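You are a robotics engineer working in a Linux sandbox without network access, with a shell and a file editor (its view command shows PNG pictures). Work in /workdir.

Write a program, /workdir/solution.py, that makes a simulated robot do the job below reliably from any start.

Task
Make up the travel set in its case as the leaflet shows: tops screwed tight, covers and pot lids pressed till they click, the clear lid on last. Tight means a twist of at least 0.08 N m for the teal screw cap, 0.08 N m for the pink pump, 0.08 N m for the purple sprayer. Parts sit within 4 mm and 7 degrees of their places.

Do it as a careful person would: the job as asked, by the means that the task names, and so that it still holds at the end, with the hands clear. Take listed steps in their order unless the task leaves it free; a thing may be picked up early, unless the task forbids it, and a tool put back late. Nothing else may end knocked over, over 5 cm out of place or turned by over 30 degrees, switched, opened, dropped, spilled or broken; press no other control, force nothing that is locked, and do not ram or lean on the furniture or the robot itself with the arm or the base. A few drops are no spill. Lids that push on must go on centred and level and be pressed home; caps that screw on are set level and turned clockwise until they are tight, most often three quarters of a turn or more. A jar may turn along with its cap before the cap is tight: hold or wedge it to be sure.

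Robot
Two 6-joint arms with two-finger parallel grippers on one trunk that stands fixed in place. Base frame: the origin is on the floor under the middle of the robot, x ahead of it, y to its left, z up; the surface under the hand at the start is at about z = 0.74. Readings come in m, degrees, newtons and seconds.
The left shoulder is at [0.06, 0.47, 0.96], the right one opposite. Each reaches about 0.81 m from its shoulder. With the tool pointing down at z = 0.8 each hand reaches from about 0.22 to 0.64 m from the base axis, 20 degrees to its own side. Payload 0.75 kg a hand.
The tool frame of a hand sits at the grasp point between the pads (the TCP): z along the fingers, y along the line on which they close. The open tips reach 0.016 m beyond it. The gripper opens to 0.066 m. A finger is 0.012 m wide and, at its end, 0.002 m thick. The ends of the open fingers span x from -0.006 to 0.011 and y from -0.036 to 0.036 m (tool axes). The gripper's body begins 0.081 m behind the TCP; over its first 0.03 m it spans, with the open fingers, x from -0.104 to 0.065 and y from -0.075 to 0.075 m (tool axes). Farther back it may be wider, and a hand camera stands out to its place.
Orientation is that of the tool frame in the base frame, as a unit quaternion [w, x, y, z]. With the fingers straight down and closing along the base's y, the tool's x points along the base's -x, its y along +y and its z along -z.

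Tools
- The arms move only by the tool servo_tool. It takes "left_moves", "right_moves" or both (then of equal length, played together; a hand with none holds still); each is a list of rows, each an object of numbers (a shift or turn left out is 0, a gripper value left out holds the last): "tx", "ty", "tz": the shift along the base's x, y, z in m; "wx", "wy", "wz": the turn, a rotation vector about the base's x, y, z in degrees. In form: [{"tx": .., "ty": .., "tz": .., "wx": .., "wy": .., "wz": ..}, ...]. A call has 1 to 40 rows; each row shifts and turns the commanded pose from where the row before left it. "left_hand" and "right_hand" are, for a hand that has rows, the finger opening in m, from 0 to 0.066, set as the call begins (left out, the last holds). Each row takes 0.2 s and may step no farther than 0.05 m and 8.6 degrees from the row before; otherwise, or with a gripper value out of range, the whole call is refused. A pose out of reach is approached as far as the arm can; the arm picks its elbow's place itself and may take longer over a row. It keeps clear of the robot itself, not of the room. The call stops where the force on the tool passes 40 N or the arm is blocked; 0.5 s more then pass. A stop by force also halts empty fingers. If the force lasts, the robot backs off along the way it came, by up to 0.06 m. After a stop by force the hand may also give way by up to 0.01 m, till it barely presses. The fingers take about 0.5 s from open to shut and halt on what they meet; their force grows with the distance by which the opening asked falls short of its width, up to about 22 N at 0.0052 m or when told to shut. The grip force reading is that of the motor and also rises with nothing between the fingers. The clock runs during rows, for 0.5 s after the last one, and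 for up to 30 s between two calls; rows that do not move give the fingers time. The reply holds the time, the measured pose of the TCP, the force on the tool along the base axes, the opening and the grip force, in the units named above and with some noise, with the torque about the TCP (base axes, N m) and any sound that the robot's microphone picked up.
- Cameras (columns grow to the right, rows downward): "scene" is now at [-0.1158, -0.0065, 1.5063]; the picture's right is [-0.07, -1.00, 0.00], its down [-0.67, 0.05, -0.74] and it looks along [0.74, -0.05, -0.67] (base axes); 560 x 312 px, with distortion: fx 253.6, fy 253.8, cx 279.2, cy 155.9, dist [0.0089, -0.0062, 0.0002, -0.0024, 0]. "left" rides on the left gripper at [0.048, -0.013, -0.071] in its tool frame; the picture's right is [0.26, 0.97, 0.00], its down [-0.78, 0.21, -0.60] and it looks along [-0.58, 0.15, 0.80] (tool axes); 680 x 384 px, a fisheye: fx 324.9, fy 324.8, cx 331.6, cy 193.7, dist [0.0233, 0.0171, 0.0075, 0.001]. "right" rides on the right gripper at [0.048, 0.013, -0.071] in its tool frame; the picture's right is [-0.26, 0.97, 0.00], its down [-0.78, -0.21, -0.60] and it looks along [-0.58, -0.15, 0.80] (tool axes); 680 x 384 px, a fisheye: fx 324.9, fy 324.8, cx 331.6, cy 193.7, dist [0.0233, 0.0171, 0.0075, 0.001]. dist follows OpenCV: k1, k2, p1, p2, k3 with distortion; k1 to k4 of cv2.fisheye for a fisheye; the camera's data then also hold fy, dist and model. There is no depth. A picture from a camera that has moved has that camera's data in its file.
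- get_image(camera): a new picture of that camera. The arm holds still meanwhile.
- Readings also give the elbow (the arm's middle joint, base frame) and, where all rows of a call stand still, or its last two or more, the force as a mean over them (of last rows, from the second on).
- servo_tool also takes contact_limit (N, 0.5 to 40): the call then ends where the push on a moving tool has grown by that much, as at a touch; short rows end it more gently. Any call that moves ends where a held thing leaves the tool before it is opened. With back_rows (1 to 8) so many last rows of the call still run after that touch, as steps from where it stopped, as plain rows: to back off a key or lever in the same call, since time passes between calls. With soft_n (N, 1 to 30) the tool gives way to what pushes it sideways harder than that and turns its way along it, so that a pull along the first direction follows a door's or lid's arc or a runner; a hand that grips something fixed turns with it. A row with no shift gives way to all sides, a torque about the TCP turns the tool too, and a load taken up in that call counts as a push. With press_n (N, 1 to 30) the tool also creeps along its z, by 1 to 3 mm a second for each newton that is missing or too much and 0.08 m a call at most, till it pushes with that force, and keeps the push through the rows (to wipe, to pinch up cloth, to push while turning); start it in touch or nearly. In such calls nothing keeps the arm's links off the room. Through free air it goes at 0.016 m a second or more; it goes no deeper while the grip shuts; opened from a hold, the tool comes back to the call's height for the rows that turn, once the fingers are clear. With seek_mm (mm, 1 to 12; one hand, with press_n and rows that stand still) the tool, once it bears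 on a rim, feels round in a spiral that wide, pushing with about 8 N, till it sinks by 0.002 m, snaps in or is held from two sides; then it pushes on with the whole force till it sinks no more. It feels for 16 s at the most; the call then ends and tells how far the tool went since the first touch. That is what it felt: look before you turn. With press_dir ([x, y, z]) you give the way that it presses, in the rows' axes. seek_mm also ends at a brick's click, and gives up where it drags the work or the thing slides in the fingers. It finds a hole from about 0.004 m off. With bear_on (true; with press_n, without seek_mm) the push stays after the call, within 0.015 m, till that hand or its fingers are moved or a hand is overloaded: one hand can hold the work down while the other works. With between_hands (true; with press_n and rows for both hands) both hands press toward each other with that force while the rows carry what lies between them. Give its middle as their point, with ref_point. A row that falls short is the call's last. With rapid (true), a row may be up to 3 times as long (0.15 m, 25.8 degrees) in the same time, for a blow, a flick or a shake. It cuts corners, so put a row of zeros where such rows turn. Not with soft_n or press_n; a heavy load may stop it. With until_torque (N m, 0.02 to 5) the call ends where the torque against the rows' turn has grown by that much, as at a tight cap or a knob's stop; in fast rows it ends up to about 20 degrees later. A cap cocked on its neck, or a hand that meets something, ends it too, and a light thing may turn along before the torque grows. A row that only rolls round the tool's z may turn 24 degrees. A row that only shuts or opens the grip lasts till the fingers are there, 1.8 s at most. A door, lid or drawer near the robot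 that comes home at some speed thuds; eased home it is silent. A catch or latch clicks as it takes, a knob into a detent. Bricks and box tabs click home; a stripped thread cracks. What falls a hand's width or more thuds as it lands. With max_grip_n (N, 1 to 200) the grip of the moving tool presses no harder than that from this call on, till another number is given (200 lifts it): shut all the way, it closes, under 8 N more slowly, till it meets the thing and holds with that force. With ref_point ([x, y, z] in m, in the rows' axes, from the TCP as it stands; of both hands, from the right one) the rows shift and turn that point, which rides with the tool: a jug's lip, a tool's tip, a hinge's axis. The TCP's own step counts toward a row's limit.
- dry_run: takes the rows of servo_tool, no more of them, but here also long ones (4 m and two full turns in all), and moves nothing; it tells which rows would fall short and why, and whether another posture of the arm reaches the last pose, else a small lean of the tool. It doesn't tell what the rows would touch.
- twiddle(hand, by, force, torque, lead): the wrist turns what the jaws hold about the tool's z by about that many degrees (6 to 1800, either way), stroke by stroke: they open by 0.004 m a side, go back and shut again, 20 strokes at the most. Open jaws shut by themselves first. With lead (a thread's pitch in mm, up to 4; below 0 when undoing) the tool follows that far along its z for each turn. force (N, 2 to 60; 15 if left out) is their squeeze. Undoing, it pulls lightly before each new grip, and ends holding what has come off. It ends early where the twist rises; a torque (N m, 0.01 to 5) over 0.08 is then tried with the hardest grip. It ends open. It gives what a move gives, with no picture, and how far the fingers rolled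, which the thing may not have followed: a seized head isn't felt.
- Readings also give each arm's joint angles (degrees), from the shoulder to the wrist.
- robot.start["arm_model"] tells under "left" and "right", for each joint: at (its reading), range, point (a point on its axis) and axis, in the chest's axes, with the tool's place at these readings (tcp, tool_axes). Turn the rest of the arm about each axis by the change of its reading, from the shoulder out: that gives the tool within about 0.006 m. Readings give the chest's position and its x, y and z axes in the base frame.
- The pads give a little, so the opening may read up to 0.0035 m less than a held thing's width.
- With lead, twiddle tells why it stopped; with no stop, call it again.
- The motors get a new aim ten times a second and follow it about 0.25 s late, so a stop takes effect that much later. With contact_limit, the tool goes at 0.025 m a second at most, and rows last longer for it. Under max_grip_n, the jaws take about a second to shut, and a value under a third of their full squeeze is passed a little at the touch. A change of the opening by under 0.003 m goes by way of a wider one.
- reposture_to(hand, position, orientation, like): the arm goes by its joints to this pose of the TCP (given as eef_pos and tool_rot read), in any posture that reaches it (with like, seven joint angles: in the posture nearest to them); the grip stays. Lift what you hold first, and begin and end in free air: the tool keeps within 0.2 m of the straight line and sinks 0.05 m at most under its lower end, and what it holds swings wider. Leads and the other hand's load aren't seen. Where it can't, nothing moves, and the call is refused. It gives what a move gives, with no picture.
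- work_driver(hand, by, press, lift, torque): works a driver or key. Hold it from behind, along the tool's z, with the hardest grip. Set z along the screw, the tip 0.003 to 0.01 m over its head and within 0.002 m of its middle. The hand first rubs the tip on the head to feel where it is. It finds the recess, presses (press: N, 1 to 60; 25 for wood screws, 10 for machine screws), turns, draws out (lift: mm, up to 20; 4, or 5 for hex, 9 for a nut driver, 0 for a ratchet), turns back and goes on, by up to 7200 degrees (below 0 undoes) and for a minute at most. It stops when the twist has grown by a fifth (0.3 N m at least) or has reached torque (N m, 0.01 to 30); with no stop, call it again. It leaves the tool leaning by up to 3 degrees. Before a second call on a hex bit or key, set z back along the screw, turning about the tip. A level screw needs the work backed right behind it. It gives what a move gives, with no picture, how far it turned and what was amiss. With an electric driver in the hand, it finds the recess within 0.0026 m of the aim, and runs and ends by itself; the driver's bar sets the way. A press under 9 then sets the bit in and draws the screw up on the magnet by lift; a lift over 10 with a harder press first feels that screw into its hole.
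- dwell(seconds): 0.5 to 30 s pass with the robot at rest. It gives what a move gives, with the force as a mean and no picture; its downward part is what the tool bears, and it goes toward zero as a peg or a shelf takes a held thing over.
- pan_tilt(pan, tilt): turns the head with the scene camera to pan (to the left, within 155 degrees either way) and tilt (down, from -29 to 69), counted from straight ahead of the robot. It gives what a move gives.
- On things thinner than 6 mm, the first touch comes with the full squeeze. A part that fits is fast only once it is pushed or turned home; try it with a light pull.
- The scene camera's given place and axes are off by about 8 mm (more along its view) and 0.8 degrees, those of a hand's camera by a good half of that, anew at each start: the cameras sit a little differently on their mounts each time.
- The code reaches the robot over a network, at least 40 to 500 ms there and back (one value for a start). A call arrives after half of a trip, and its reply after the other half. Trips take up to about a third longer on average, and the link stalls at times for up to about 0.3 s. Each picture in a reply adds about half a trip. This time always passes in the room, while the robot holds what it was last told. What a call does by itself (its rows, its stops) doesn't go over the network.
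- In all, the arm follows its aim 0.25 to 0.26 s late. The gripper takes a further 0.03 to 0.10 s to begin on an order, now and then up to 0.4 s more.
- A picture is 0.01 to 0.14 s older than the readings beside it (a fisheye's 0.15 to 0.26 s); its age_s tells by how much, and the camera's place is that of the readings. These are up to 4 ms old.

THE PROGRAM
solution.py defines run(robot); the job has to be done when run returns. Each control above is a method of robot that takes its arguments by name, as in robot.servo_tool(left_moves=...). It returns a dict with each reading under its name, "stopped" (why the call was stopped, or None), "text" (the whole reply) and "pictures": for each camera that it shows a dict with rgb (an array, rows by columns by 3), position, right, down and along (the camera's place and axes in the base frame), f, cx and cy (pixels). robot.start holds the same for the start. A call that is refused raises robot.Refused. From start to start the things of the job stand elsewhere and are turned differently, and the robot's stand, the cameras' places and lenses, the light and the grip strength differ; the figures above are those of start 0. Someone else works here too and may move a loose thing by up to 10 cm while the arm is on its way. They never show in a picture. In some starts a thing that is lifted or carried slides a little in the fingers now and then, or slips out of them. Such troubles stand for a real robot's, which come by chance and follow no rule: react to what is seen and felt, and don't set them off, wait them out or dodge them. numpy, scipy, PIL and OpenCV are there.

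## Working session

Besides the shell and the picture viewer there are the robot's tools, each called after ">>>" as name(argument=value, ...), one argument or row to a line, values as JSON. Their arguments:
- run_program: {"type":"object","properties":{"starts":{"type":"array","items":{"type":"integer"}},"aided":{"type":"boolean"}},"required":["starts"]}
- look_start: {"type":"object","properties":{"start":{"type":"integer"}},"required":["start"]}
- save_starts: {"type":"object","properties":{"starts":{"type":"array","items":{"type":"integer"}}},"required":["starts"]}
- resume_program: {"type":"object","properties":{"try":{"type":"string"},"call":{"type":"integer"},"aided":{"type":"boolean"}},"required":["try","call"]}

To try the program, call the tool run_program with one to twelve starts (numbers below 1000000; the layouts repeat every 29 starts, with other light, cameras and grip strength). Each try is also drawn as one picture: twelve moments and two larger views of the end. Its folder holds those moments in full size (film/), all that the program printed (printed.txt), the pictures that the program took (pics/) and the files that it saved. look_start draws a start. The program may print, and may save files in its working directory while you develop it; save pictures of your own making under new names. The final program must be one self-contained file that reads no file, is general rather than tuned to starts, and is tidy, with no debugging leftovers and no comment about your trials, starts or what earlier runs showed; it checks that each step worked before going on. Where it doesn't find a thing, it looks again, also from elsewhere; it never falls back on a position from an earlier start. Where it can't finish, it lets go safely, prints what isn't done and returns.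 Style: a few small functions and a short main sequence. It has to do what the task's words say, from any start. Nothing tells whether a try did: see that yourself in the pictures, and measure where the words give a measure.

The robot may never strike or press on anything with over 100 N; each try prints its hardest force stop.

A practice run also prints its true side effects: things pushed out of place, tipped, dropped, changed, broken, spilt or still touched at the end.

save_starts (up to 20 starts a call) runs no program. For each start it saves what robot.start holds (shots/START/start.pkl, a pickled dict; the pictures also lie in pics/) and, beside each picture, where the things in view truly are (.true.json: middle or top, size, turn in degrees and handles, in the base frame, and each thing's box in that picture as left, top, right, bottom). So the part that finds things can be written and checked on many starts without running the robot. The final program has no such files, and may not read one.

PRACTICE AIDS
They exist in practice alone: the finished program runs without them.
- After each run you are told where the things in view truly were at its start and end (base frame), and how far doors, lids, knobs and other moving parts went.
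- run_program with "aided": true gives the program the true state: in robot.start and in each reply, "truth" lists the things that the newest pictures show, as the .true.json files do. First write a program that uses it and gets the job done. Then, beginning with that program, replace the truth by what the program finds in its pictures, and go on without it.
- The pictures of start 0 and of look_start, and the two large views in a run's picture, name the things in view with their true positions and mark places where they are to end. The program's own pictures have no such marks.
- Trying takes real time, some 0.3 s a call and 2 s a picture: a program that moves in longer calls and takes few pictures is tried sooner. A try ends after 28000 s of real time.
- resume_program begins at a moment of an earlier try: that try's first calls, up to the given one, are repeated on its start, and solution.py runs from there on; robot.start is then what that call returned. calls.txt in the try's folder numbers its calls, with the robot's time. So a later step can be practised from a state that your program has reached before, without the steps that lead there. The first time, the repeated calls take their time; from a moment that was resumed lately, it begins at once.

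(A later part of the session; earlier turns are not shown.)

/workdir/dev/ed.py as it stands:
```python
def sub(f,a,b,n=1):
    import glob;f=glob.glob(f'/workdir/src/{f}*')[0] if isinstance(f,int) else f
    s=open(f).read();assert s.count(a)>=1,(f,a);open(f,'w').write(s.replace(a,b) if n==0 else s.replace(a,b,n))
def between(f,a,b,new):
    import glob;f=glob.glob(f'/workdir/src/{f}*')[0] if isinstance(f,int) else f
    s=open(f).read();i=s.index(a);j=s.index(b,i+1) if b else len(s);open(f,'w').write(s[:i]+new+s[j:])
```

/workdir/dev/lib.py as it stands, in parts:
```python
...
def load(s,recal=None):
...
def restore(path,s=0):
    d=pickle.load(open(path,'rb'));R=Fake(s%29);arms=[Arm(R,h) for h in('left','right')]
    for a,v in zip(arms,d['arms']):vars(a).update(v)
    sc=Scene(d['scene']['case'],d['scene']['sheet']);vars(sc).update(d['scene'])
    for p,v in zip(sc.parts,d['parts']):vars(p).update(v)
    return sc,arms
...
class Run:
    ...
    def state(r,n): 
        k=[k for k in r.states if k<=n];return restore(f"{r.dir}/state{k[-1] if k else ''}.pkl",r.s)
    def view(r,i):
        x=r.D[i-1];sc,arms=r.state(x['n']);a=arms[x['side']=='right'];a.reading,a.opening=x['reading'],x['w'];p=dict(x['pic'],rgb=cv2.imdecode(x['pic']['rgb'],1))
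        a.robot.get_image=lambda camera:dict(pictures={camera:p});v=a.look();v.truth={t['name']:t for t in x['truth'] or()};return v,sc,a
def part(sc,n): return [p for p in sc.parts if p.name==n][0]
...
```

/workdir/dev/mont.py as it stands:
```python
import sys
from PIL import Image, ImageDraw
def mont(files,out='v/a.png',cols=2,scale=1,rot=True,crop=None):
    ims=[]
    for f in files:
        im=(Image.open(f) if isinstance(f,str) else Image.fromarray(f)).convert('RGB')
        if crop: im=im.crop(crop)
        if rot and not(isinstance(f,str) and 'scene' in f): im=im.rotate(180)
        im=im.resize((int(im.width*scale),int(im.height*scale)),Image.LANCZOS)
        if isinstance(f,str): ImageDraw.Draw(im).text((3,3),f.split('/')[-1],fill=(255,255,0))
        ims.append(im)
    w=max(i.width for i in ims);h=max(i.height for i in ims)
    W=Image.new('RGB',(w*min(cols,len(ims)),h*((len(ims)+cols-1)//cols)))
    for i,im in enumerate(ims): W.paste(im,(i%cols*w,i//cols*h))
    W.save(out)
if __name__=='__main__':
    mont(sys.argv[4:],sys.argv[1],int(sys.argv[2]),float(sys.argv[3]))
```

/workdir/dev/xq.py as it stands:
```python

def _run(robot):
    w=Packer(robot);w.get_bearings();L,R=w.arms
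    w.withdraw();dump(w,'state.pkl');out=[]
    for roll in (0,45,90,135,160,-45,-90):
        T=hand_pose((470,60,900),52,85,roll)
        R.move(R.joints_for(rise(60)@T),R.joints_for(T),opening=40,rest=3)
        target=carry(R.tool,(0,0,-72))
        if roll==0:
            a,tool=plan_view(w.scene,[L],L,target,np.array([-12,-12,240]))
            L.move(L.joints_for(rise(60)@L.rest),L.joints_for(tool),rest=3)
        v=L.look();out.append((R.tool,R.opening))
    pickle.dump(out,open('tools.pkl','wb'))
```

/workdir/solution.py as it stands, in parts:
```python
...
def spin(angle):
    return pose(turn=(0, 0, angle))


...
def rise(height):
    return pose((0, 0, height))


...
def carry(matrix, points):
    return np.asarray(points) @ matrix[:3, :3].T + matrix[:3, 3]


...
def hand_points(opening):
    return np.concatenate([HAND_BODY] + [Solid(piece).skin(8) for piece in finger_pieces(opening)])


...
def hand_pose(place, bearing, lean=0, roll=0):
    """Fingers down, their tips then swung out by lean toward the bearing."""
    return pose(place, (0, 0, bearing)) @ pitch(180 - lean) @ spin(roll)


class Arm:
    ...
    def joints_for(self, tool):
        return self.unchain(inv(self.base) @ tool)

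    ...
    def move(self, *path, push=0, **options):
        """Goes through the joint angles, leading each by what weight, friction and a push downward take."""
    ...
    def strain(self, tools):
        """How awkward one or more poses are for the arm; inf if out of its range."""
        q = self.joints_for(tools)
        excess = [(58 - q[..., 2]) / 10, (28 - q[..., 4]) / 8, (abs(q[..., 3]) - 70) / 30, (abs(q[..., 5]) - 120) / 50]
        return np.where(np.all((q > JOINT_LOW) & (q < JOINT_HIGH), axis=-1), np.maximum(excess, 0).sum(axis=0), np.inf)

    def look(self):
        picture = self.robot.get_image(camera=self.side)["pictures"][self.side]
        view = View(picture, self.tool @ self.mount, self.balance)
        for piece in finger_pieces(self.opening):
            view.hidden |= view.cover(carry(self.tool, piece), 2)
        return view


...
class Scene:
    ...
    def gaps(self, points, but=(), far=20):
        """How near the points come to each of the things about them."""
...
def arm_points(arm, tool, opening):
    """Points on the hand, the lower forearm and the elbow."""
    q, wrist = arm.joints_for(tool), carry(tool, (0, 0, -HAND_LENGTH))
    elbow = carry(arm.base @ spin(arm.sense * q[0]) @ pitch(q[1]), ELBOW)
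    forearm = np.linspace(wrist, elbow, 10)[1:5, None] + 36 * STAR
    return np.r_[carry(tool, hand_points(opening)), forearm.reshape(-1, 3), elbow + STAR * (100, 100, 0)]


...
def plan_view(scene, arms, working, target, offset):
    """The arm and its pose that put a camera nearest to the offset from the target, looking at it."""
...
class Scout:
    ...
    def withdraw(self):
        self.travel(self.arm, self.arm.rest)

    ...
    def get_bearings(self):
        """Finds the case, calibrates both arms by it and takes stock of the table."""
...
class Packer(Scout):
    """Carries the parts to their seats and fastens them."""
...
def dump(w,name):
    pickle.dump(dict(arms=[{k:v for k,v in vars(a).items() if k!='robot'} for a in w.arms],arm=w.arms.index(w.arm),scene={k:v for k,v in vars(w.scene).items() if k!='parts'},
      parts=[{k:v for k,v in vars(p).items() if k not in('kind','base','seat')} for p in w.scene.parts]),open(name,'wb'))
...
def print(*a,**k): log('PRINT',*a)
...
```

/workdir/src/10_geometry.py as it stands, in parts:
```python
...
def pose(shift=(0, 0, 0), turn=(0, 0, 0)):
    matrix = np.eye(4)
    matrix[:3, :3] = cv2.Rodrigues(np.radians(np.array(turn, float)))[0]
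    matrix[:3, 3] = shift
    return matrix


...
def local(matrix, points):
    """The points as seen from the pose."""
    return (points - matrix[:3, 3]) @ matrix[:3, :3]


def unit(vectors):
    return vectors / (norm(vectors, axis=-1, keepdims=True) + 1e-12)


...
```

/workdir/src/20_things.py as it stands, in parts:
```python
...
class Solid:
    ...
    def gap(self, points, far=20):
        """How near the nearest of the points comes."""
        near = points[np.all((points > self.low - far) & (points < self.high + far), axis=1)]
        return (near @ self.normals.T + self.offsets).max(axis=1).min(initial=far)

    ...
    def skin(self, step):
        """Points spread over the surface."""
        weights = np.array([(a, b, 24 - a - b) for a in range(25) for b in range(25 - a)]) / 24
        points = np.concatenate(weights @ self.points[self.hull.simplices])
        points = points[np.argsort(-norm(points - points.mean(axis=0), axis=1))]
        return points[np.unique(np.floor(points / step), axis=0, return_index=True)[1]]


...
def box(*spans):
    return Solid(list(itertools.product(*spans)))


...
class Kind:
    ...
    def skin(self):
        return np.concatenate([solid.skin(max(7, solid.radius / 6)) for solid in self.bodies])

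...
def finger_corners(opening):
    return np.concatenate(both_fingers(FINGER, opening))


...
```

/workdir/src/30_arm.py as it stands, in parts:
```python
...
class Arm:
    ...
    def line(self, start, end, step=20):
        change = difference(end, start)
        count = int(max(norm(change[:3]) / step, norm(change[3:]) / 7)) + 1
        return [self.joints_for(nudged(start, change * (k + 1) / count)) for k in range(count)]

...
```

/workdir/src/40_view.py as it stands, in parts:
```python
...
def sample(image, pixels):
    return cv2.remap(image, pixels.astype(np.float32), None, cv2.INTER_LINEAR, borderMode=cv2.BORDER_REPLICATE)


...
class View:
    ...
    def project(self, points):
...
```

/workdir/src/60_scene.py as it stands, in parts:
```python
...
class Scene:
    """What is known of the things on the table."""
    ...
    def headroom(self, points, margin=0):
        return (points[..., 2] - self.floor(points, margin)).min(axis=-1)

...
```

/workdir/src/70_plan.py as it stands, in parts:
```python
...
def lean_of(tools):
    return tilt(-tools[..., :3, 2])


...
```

```bash
cd /workdir; dev/mk 1 "('033_start4',94)"; cat dev/xq.py >> solution.py; python - <<'E'
exec(open('dev/lib.py').read())
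sc,arms=restore('runs/033_start4/state94.pkl',4);L,R=arms
for roll in (0,45,90,135,160,-45,-90):
    T=hand_pose((470,60,900),52,85,roll);print(R.joints_for(T),R.strain(T),sc.gaps(arm_points(R,T,40),far=100).min())
print(R.shoulder)
a,tool=plan_view(sc,[L],L,carry(T,(0,0,-72)),np.array([-12,-12,240]));print(tool,carry(tool,hand_points(66))[:,2].min(),carry(T,hand_points(66))[:,2].max())
E
```

```text
[  48.41   45.38   88.69  175.16   39.32 -176.23] inf 49.80084462747845
[  48.41   45.38   88.69  175.16   39.32 -131.23] inf 49.91814394502405
[ 48.41  45.38  88.69 175.16  39.32 -86.23] inf 40.10038750683723
[ 48.41  45.38  88.69 175.16  39.32 -41.23] inf 33.97806105227195
[ 48.41  45.38  88.69 175.16  39.32 -16.23] inf 19.268680669839704
[ 48.41  45.38  88.69 175.16  39.32 138.77] inf 45.248652223279514
[ 48.41  45.38  88.69 175.16  39.32  93.77] inf 40.100297292838626
[  60. -470.  960.]
[[   0.66   -0.6     0.46  390.17]
 [  -0.52   -0.8    -0.3     5.98]
 [   0.55   -0.04   -0.84 1071.83]
 [   0.      0.      0.      1.  ]] 1056.3391129899305 987.1160066679032
```

```bash
cd /workdir; cat > dev/xq.py <<'E'

def _run(robot):
    w=Packer(robot);w.get_bearings();L,R=w.arms
    w.withdraw();dump(w,'state.pkl');out=[]
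    for roll in (0,45,90,135,-45,-90,-135):
        T=hand_pose((520,120,900),-37,0,roll)
        L.move(L.joints_for(rise(100 if roll==0 else 0)@T),L.joints_for(T),opening=40 if roll>=0 else 66,rest=3)
        target=carry(L.tool,(0,0,-72))
        if roll==0:
            a,tool=plan_view(w.scene,[R],R,target,np.array([-125,-165,12]))
            R.move(R.joints_for(tool),rest=3)
        v=R.look();out.append((L.tool,L.opening))
    pickle.dump(out,open('tools.pkl','wb'))
E
dev/mk 1 "('033_start4',94)"; cat dev/xq.py >> solution.py; python - <<'E'
exec(open('dev/lib.py').read())
sc,arms=restore('runs/033_start4/state94.pkl',4);L,R=arms
for roll in (0,45,90,135,-45,-90,-135):
    T=hand_pose((520,120,900),-37,0,roll);print(L.joints_for(T),L.strain(T),sc.gaps(arm_points(L,T,40),far=100).min())
a,tool=plan_view(sc,[R],R,carry(T,(0,0,-72)),np.array([-125,-165,12]));print(tool,(tool@R.mount)[:3,3],R.joints_for(tool))
from scipy.spatial.distance import cdist
print([cdist(carry(tool,hand_points(66)),carry(T@spin(r),hand_points(66))).min() for r in range(0,360,30)])
E
```

```text
[ 38.43  65.61  11.89  -0.02 102.82   0.84] inf 52.927284128442466
[ 38.43  65.61  11.89  -0.02 102.82 -44.16] inf 52.927284128442466
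[ 38.43  65.61  11.89  -0.02 102.82 -89.16] inf 52.927284128442466
[  38.43   65.61   11.89   -0.02  102.82 -134.16] inf 52.927284128442466
[ 38.43  65.61  11.89  -0.02 102.82  45.84] inf 52.927284128442466
[ 38.43  65.61  11.89  -0.02 102.82  90.84] inf 52.927284128442466
[ 38.43  65.61  11.89  -0.02 102.82 135.84] inf 52.927284128442466
[[ -0.75  -0.59   0.29 455.91]
 [ -0.05   0.49   0.87   6.01]
 [ -0.66   0.64  -0.4  982.33]
 [  0.     0.     0.     1.  ]] [395. -45. 984.] [ 37.72  27.26  89.61  89.45  30.24 -59.24]
[np.float64(48.41301906016138), np.float64(41.10361841758956), np.float64(45.27854094066172), np.float64(43.87807531748689), np.float64(32.9448942787101), np.float64(36.557152331405184), np.float64(33.07924188221838), np.float64(13.69907341125636), np.float64(3.5176557588563724), np.float64(35.09410069317346), np.float64(28.98805889517768), np.float64(35.221674536413396)]
```

```bash
cd /workdir; sed -i 's/(520,120,900),-37/(480,190,890),-34/; s/-125,-165,12/-110,-200,12/' dev/xq.py
dev/mk 1 "('033_start4',94)"; cat dev/xq.py >> solution.py; python - <<'E'
exec(open('dev/lib.py').read())
sc,arms=restore('runs/033_start4/state94.pkl',4);L,R=arms
for roll in (0,45,90,135,-45,-90,-135):
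    T=hand_pose((480,190,890),-34,0,roll);print(L.joints_for(T),L.strain(T),sc.gaps(arm_points(L,T,40),far=100).min())
a,tool=plan_view(sc,[R],R,carry(T,(0,0,-72)),np.array([-110,-200,12]));print(tool,(tool@R.mount)[:3,3],R.joints_for(tool))
from scipy.spatial.distance import cdist
print(np.array([cdist(carry(tool,hand_points(66)),carry(T@spin(r),hand_points(66))).min() for r in range(0,360,30)]))
E
```

```text
[35.07 38.47 65.24 -0.04 76.61  0.5 ] 0.0 84.6015302067921
[ 35.07  38.47  65.24  -0.04  76.61 -44.5 ] 0.0 78.5579744487872
[ 35.07  38.47  65.24  -0.04  76.61 -89.5 ] 0.0 70.59986568997496
[  35.07   38.47   65.24   -0.04   76.61 -134.5 ] 0.2900950095834128 75.58502710428039
[35.07 38.47 65.24 -0.04 76.61 45.5 ] 0.0 70.59320124280558
[35.07 38.47 65.24 -0.04 76.61 90.5 ] 0.0 73.9176864766614
[ 35.07  38.47  65.24  -0.04  76.61 135.5 ] 0.3099049904165872 79.91812199194794
[[ -0.51  -0.81   0.28 421.24]
 [ -0.29   0.47   0.83  50.56]
 [ -0.81   0.34  -0.47 978.64]
 [  0.     0.     0.     1.  ]] [370. -10. 974.] [ 45.14  28.09  85.79  74.43  23.49 -62.81]
[70.36 63.52 65.   62.35 54.5  54.96 37.51 19.62 18.18 56.97 52.37 55.22]
```

```bash
cd /workdir; sed -i 's/(0,45,90,135,-45,-90,-135)/(0,5,50,95,140,165,-40,-85)/; s/if roll>=0 else 66/if roll>0 else 66/' dev/xq.py
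dev/mk 1 "('033_start4',94)"; cat dev/xq.py >> solution.py
```

```text
(no output)
```

>>> resume_program(
  try="033_start4",
  call=94,
  aided=true,
)

```text
start 4: the program ran to its end; ended at 220 s after 18 calls; force stops 0; side effects: none; picture: runs/034_start4/film.png
truly, at the start (base frame, m): teal travel bottle middle [0.419, 0.263, 0.79], turned 172.0 degrees; pink travel bottle middle [0.327, 0.484, 0.79], turned -179.0 degrees; purple travel bottle middle [0.336, 0.557, 0.782], turned -143.0 degrees; yellow travel pot middle [0.351, -0.068, 0.768], turned -37.0 degrees; green travel pot middle [0.383, 0.006, 0.768], turned -109.0 degrees; clear case lid middle [0.514, 0.426, 0.816], turned 68.0 degrees; teal screw cap middle [0.382, 0.077, 0.757], turned 46.0 degrees; pink pump middle [0.548, -0.328, 0.753], turned 30.0 degrees; purple sprayer middle [0.322, -0.263, 0.761], turned -21.0 degrees; pink pump cover middle [0.411, -0.1, 0.762], turned -105.0 degrees; purple sprayer cover middle [0.32, -0.208, 0.762], turned 21.0 degrees; yellow pot lid middle [0.512, -0.194, 0.756], turned -16.0 degrees; green pot lid middle [0.521, -0.26, 0.756], turned 27.0 degrees; brown felt board middle [0.455, 0.118, 0.771], turned -90.0 degrees; travel case middle [0.495, 0.118, 0.764], turned -90.0 degrees
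truly, at the end (base frame, m): teal travel bottle middle [0.419, 0.263, 0.79], turned 172.0 degrees; pink travel bottle middle [0.327, 0.484, 0.79], turned -179.0 degrees; purple travel bottle middle [0.336, 0.557, 0.782], turned -143.0 degrees; yellow travel pot middle [0.351, -0.068, 0.768], turned -37.0 degrees; green travel pot middle [0.383, 0.006, 0.768], turned -109.0 degrees; clear case lid middle [0.514, 0.426, 0.816], turned 68.0 degrees; teal screw cap middle [0.382, 0.077, 0.757], turned 46.0 degrees; pink pump middle [0.548, -0.328, 0.753], turned 30.0 degrees; purple sprayer middle [0.322, -0.263, 0.761], turned -21.0 degrees; pink pump cover middle [0.411, -0.1, 0.762], turned -105.0 degrees; purple sprayer cover middle [0.32, -0.208, 0.762], turned 21.0 degrees; yellow pot lid middle [0.512, -0.194, 0.756], turned -16.0 degrees; green pot lid middle [0.521, -0.26, 0.756], turned 27.0 degrees; travel case middle [0.495, 0.118, 0.764], turned -90.0 degrees; brown felt board middle [0.455, 0.118, 0.771], turned -90.0 degrees; travel set leaflet middle [0.783, 0.178, 0.873], turned -79.0 degrees
```

```bash
cd /workdir; cat > dev/h1.py <<'E'
exec(open('dev/lib.py').read())
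r=Run('034_start4');T=pickle.load(open(r.dir+'/tools.pkl','rb'));ims=[]
BOX=eval(sys.argv[1])
for i in map(int,sys.argv[2:]):
    v,sc,a=r.view(i);tool,w=T[i-1]
    # rectified pinhole view, tool z down
    c=carry(tool,(0,0,-60));f=unit(carry(tool,(0,0,local(tool,v.eye)[2]))-v.eye);d=tool[:3,2];x=np.cross(d,f);K=2.5
    g=np.mgrid[-150:25:1/K,-125:125:1/K];P=tool[:3,3]+g[0][...,None]*d+g[1][...,None]*x
    im=sample(v.rgb,v.project(P));im=(255*(im/255).clip(0,1)**0.5).astype(np.uint8).copy()
    def px(p):
        p=carry(tool,p);ray=p-v.eye;p=v.eye+ray*((tool[:3,3]-v.eye)@f/(ray@f));p=p-tool[:3,3];return int((p@x+125)*K),int((p@d+150)*K)
    for b in BOX:
        C=list(itertools.product(*b))
        for p,q in itertools.combinations(C,2):
            if sum(u!=w for u,w in zip(p,q))==1:cv2.line(im,px(p),px(q),(255,255,0),1)
    ims.append(im);print(i,local(tool,v.eye),w)
mont(ims,'v/a.png',2,1,False)
E
python dev/h1.py "[((-41,25),(-78,78),(-108,-62)),((42,68),(-28,28),(-93,-59)),((-115,-35),(-28,28),(-143,-92))]" 1 2 4 6 7 8
```

```text
1 [ -22.5  -228.91  -79.88] 65.8
2 [ -42.79 -225.81  -84.09] 40.0
4 [-226.59   41.58  -85.21] 40.0
6 [-38.59 226.73 -85.3 ] 40.0
7 [ 130.31 -188.89  -84.66] 66.0
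8 [225.89 -40.69 -84.87] 66.0
```

View /workdir/v/a.png

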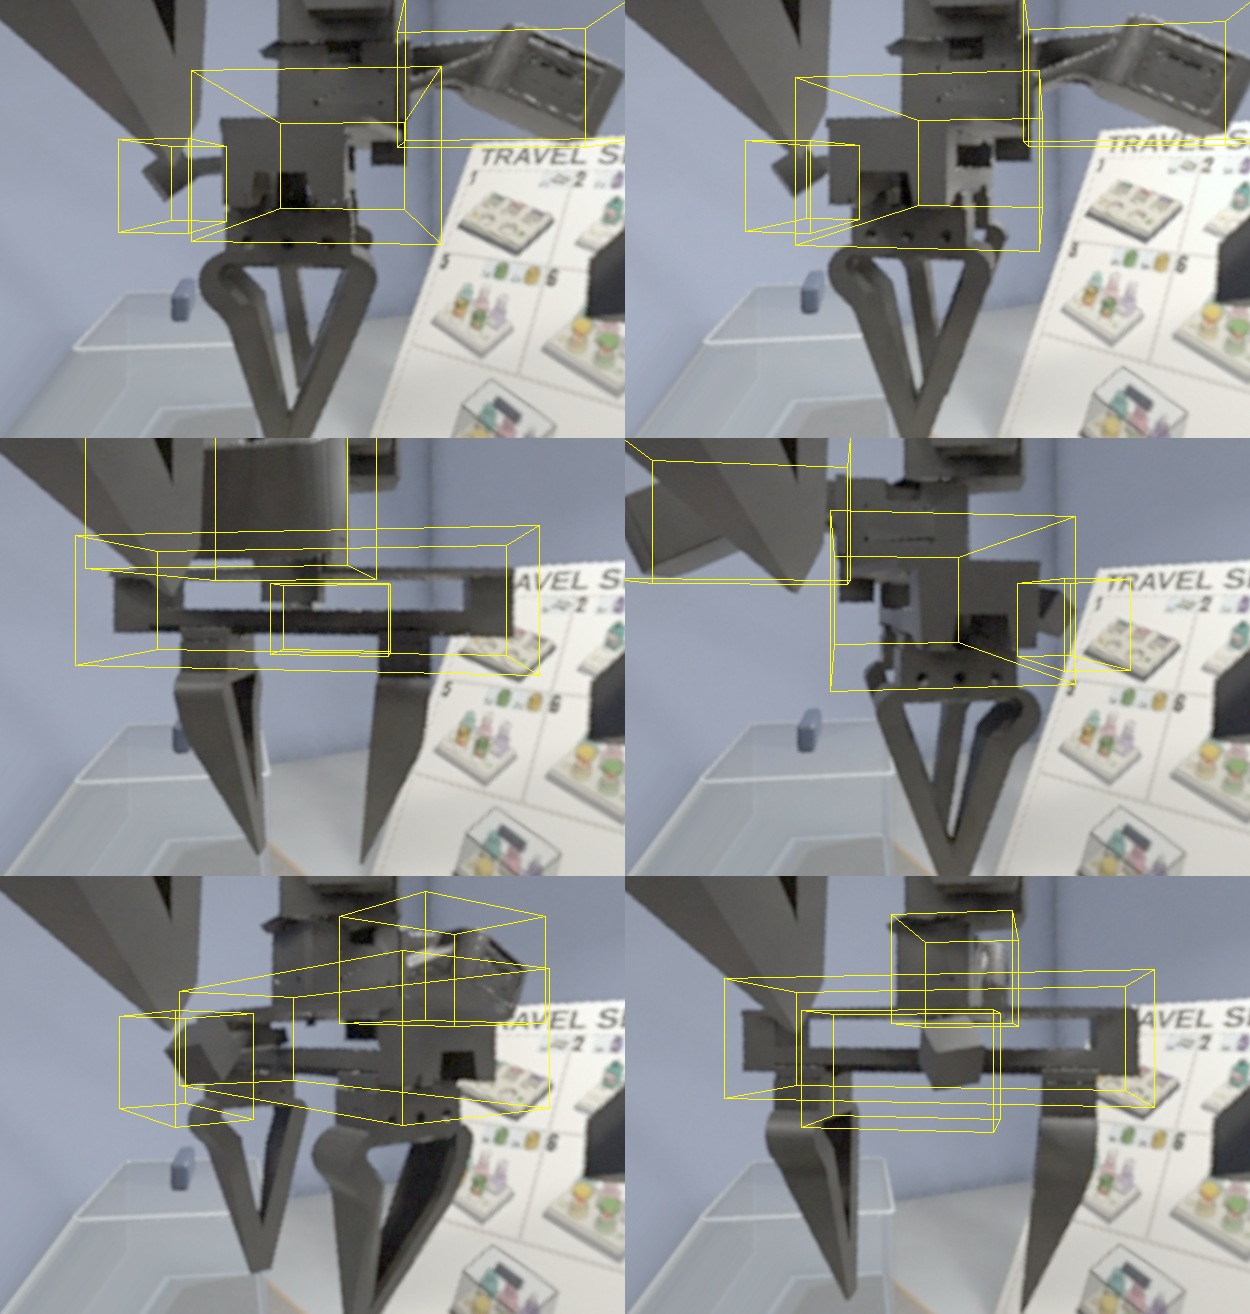

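```bash
cd /workdir; python - <<'E'
exec(open('dev/ed.py').read())
between(20,"FINGER = np.array","@lru_cache",'''FINGER = np.array([(8.5, 0, 16), (8.5, 1.7, 16), (-1.5, 0, 16), (-1.5, 1.7, 16), (19.5, 5.3, -39), (19.5, 25.6, -39),
                   (-25.5, 6.3, -52), (-25.5, 25, -52), (-20, 8, -75), (-20, 27, -75), (18, 8, -75), (18, 28, -75)])


''')
between(20,"HAND_BODY = np","@lru_cache",'''# The fingers' rail, the motor, the hand's camera and the bracket opposite to it.
HAND_BODY = np.concatenate([box(*spans).skin(12) for spans in (
    ((-18, 18), (-75, 75), (-97, -72)), ((-37, 22), (-28, 28), (-235, -84)),
    ((20, 65), (-26, 26), (-92, -67)), ((-128, -35), (-25, 25), (-146, -95)))])


''')
E
python dev/h1.py "[((-18, 18), (-75, 75), (-97, -72)), ((-37, 22), (-28, 28), (-150, -84)),((20, 65), (-26, 26), (-92, -67)), ((-128, -35), (-25, 25), (-146, -95))]" 1 8; cp v/a.png v/b.png
python dev/c2.py "6:green pot lid" "7:teal screw cap" "7:pink pump" "9:pink pump" "0:green pot lid" "5:purple sprayer" "8:pink pump" "18:teal screw cap" 2>&1 | cut -c1-300
```

```text
1 [ -22.5  -228.91  -79.88] 65.8
8 [225.89 -40.69 -84.87] 66.0
6 green pot lid [ 591. -116.  759.] 9 -91 sheet [ -85. -219.   19.]
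   39 alphas ok [-20] [('r', -20.0, 27.0, 5.9, 7.1, 13.3, 20.0, 2.0), ('r', -20.0, 28.0, -0.6, 9.7, 18.6, 20.0, 2.1), ('r', -30.0, 37.0, -1.1, 0.5, 4.7, 19.5, 2.0)]
7 teal screw cap [ 630. -116.  749.] 0 35 sheet [ -38. -252.    9.]
   9 alphas ok [] [('r', 30.0, 30.0, -13.0, -6.8, -3.1, 18.4, 3.3), ('r', 40.0, 40.0, -13.4, -9.3, -4.1, 9.4, 3.2), ('r', 50.0, 50.0, -15.3, -15.3, -14.5, -1.5, 5.0)]
7 pink pump [ 602. -217.  761.] 90 -110 sheet [ -65. -353.   21.]
   55 alphas ok [] [('r', -70.0, 20.0, 1.3, 5.4, -0.2, 17.9, 6.6), ('r', -70.0, 20.0, 1.3, 2.9, -6.5, 20.0, 9.4), ('r', 80.0, 18.0, 1.1, 6.4, 9.1, 20.0, 6.8)]
9 pink pump [ 603. -180.  761.] 90 -85 sheet [ -84. -293.   21.]
   55 alphas ok [] [('r', -40.0, 50.0, -13.7, -9.2, -12.1, -6.8, 3.9), ('r', -50.0, 40.0, -13.9, -9.7, -13.3, 5.5, 3.0), ('r', -60.0, 30.0, -14.3, -9.5, -13.8, 20.0, 2.6)]
0 green pot lid [ 639. -117.  756.] 0 118 sheet [ -92. -223.   16.]
   14 alphas ok [] [('r', -30.0, 30.0, -3.3, 1.9, 5.5, 20.0, 4.6), ('r', -40.0, 40.0, -5.9, 2.0, 7.6, 16.9, 3.9), ('r', 40.0, 40.0, -6.7, -1.8, 2.4, 16.9, 3.4)]
5 purple sprayer [622. -38. 761.] 90 -49 sheet [-71.  25.  21.]
   30 alphas ok [] [('r', -80.0, 31.0, 1.5, 5.6, 0.6, 20.0, 9.5), ('r', -90.0, 30.0, -1.2, 3.6, -3.0, 20.0, 8.1), ('r', 90.0, 30.0, -3.3, 6.0, -3.7, 20.0, 8.1)]
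8 pink pump [654. -44. 753.] 90 -71 sheet [ -31. -185.   13.]
   1 alphas ok [] [('r', -70.0, 48.0, -5.1, 6.1, -5.5, 10.0, 14.4)]
18 teal screw cap [ 646. -262.  754.] 26 110 sheet [ -27. -398.   14.]
   9 alphas ok [] [('r', -10.0, 32.0, 2.9, 0.6, 3.6, 16.0, 8.9), ('r', -10.0, 33.0, -4.2, 1.0, 6.6, 20.0, 5.8), ('r', 10.0, 32.0, -6.9, 4.4, 5.7, 17.6, 9.0)]
```

View /workdir/v/b.png

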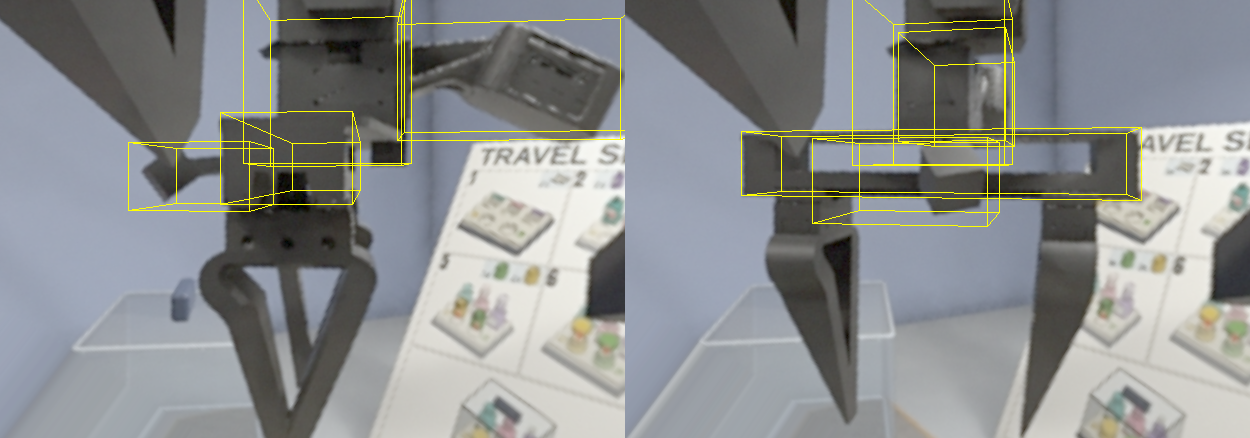

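```bash
cd /workdir; cat > dev/h2.py <<'E'
__name__='x';exec(open('dev/c1.py').read())
def getscene(s):
    g=sorted(glob.glob(f'runs/*_start{s}/state.pkl'))
    if g:return restore(g[-1],s)
    V,case,T,sv,A=load(s);P,sh=pickle.load(open(f'data/sc{s}.pk','rb'));sc=Scene(case,sh)
    for p,(pl,c) in zip(sc.parts,P):p.place=pl
    return sc,list(A.values())
@lru_cache(maxsize=None)
def pinches(kind,count=400000,cone=0.9):
    rng=np.random.default_rng(0)
    turns=Rotation.random(count,random_state=0).as_matrix();ways=turns[:,:,1]
    lows,highs=np.array([(s.low,s.high) for s in kind.solids])[rng.integers(len(kind.solids),size=count)].transpose(1,0,2)
    pts=rng.uniform(lows,highs);ends=np.full((2,count),-np.inf);sq=np.zeros((2,count))
    for s in kind.solids:
        rates=ways@s.normals.T+1e-12;cr=-(pts@s.normals.T+s.offsets)/rates
        t=[np.where(sg*rates>0,sg*cr,np.inf) for sg in(1,-1)];hit=t[0].min(axis=1)+t[1].min(axis=1)>0
        for k in(0,1):
            i=t[k].argmin(axis=1);m=hit&(t[k].min(axis=1)>ends[k]);ends[k][m]=t[k].min(axis=1)[m];sq[k][m]=np.abs(rates[np.arange(count),i])[m]
    w=ends.sum(axis=0);ok=(sq.min(axis=0)>cone)&(w<55)
    T=np.tile(np.eye(4),(ok.sum(),1,1));T[:,:3,:3]=turns[ok];T[:,:3,3]=pts[ok]+ways[ok]*(ends[0][ok]-ends[1][ok])[:,None]/2
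    return T@pose((-3.5,0,-12)),w[ok],sq.min(axis=0)[ok]
for x in sys.argv[1:]:
    s,n=x.split(':');sc,arms=getscene(int(s));p=part(sc,n);H,W,Q=pinches(p.kind);T=p.place@H;a=arms[1]
    ok=np.nonzero((lean_of(T)<70)&(a.strain(T)<np.inf))[0];R=[]
    for i in ok:
        o=float(round(W[i]+8));fl=sc.headroom(carry(T[i],finger_corners(o)),0)
        if fl<1:continue
        pts=carry(T[i],hand_points(o));g=sc.gaps(pts,sc.parts).min()
        if g<-6:continue
        own=min(b.gap(local(p.place,pts)) for b in p.kind.bodies)
        if own>1.5:R.append((min(g,8),Q[i],i,fl,own))
    print(x,len(H),len(ok),len(R))
    for q in (0.9,0.95,0.985):
        L=sorted([r for r in R if r[1]>q],reverse=True)[:1]
        for g,q,i,fl,own in L:print(f'   gap {g:.1f} skew {np.degrees(np.arccos(q)):.0f} w {W[i]:.1f} floor {fl:.1f} own {own:.1f} lean {lean_of(T[i]):.0f} at',carry(H[i],(3.5,0,12)).round(),'axial %.2f'%H[i][2,1],'strain %.1f'%a.strain(T[i]))
E
time python dev/h2.py "6:green pot lid" "7:teal screw cap" "7:pink pump" "9:pink pump" "0:green pot lid" "5:purple sprayer" "8:pink pump" "18:teal screw cap" 2>&1 | cut -c1-300
```

```text
6:green pot lid 58543 2620 531
   gap 8.0 skew 7 w 39.4 floor 2.8 own 4.2 lean 22 at [0. 0. 1.] axial -0.05 strain 2.7
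   gap 8.0 skew 7 w 39.4 floor 2.8 own 4.2 lean 22 at [0. 0. 1.] axial -0.05 strain 2.7
   gap 8.0 skew 7 w 39.4 floor 2.8 own 4.2 lean 22 at [0. 0. 1.] axial -0.05 strain 2.7
7:teal screw cap 66958 1672 5
   gap -5.4 skew 10 w 25.0 floor 11.1 own 3.9 lean 27 at [-3. -2. 17.] axial 0.03 strain 2.0
   gap -5.4 skew 10 w 25.0 floor 11.1 own 3.9 lean 27 at [-3. -2. 17.] axial 0.03 strain 2.0
7:pink pump 65058 6516 1119
   gap 8.0 skew 1 w 13.0 floor 11.8 own 4.1 lean 56 at [-0. -0. 36.] axial 0.01 strain 1.4
   gap 8.0 skew 1 w 13.0 floor 11.8 own 4.1 lean 56 at [-0. -0. 36.] axial 0.01 strain 1.4
   gap 8.0 skew 1 w 13.0 floor 11.8 own 4.1 lean 56 at [-0. -0. 36.] axial 0.01 strain 1.4
9:pink pump 65058 5557 151
   gap 6.0 skew 24 w 44.7 floor 1.1 own 3.9 lean 19 at [-1.  4. 20.] axial -0.91 strain 1.7
   gap 5.1 skew 13 w 41.9 floor 5.9 own 2.6 lean 11 at [-2.  8. 20.] axial -0.97 strain 1.9
   gap 1.1 skew 10 w 41.4 floor 12.8 own 3.0 lean 10 at [-8.  1. 20.] axial 0.99 strain 2.8
0:green pot lid 58543 1164 45
   gap 5.4 skew 5 w 39.0 floor 7.9 own 4.0 lean 31 at [-1. -2. 15.] axial 0.03 strain 2.3
   gap 5.4 skew 5 w 39.0 floor 7.9 own 4.0 lean 31 at [-1. -2. 15.] axial 0.03 strain 2.3
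   gap 5.4 skew 5 w 39.0 floor 7.9 own 4.0 lean 31 at [-1. -2. 15.] axial 0.03 strain 2.3
5:purple sprayer 65058 2379 487
   gap 8.0 skew 2 w 24.3 floor 11.6 own 1.6 lean 25 at [-4. -8. 12.] axial -1.00 strain 2.3
   gap 8.0 skew 2 w 24.3 floor 11.6 own 1.6 lean 25 at [-4. -8. 12.] axial -1.00 strain 2.3
   gap 8.0 skew 2 w 24.3 floor 11.6 own 1.6 lean 25 at [-4. -8. 12.] axial -1.00 strain 2.3
8:pink pump 65058 963 119
   gap 8.0 skew 6 w 12.9 floor 2.2 own 4.4 lean 41 at [-0. -0. 39.] axial -0.02 strain 1.2
   gap 8.0 skew 6 w 12.9 floor 2.2 own 4.4 lean 41 at [-0. -0. 39.] axial -0.02 strain 1.2
   gap 8.0 skew 6 w 12.9 floor 2.2 own 4.4 lean 41 at [-0. -0. 39.] axial -0.02 strain 1.2
18:teal screw cap 66958 6468 746
   gap 8.0 skew 13 w 26.4 floor 9.9 own 3.1 lean 16 at [ 1.  0. 13.] axial 0.23 strain 1.3
   gap 8.0 skew 13 w 26.4 floor 9.9 own 3.1 lean 16 at [ 1.  0. 13.] axial 0.23 strain 1.3
   gap 4.8 skew 7 w 25.8 floor 1.5 own 3.9 lean 3 at [ 0. -0. 10.] axial 0.07 strain 2.0
real	0m13.566s
user	0m13.221s
sys	0m1.303s
```

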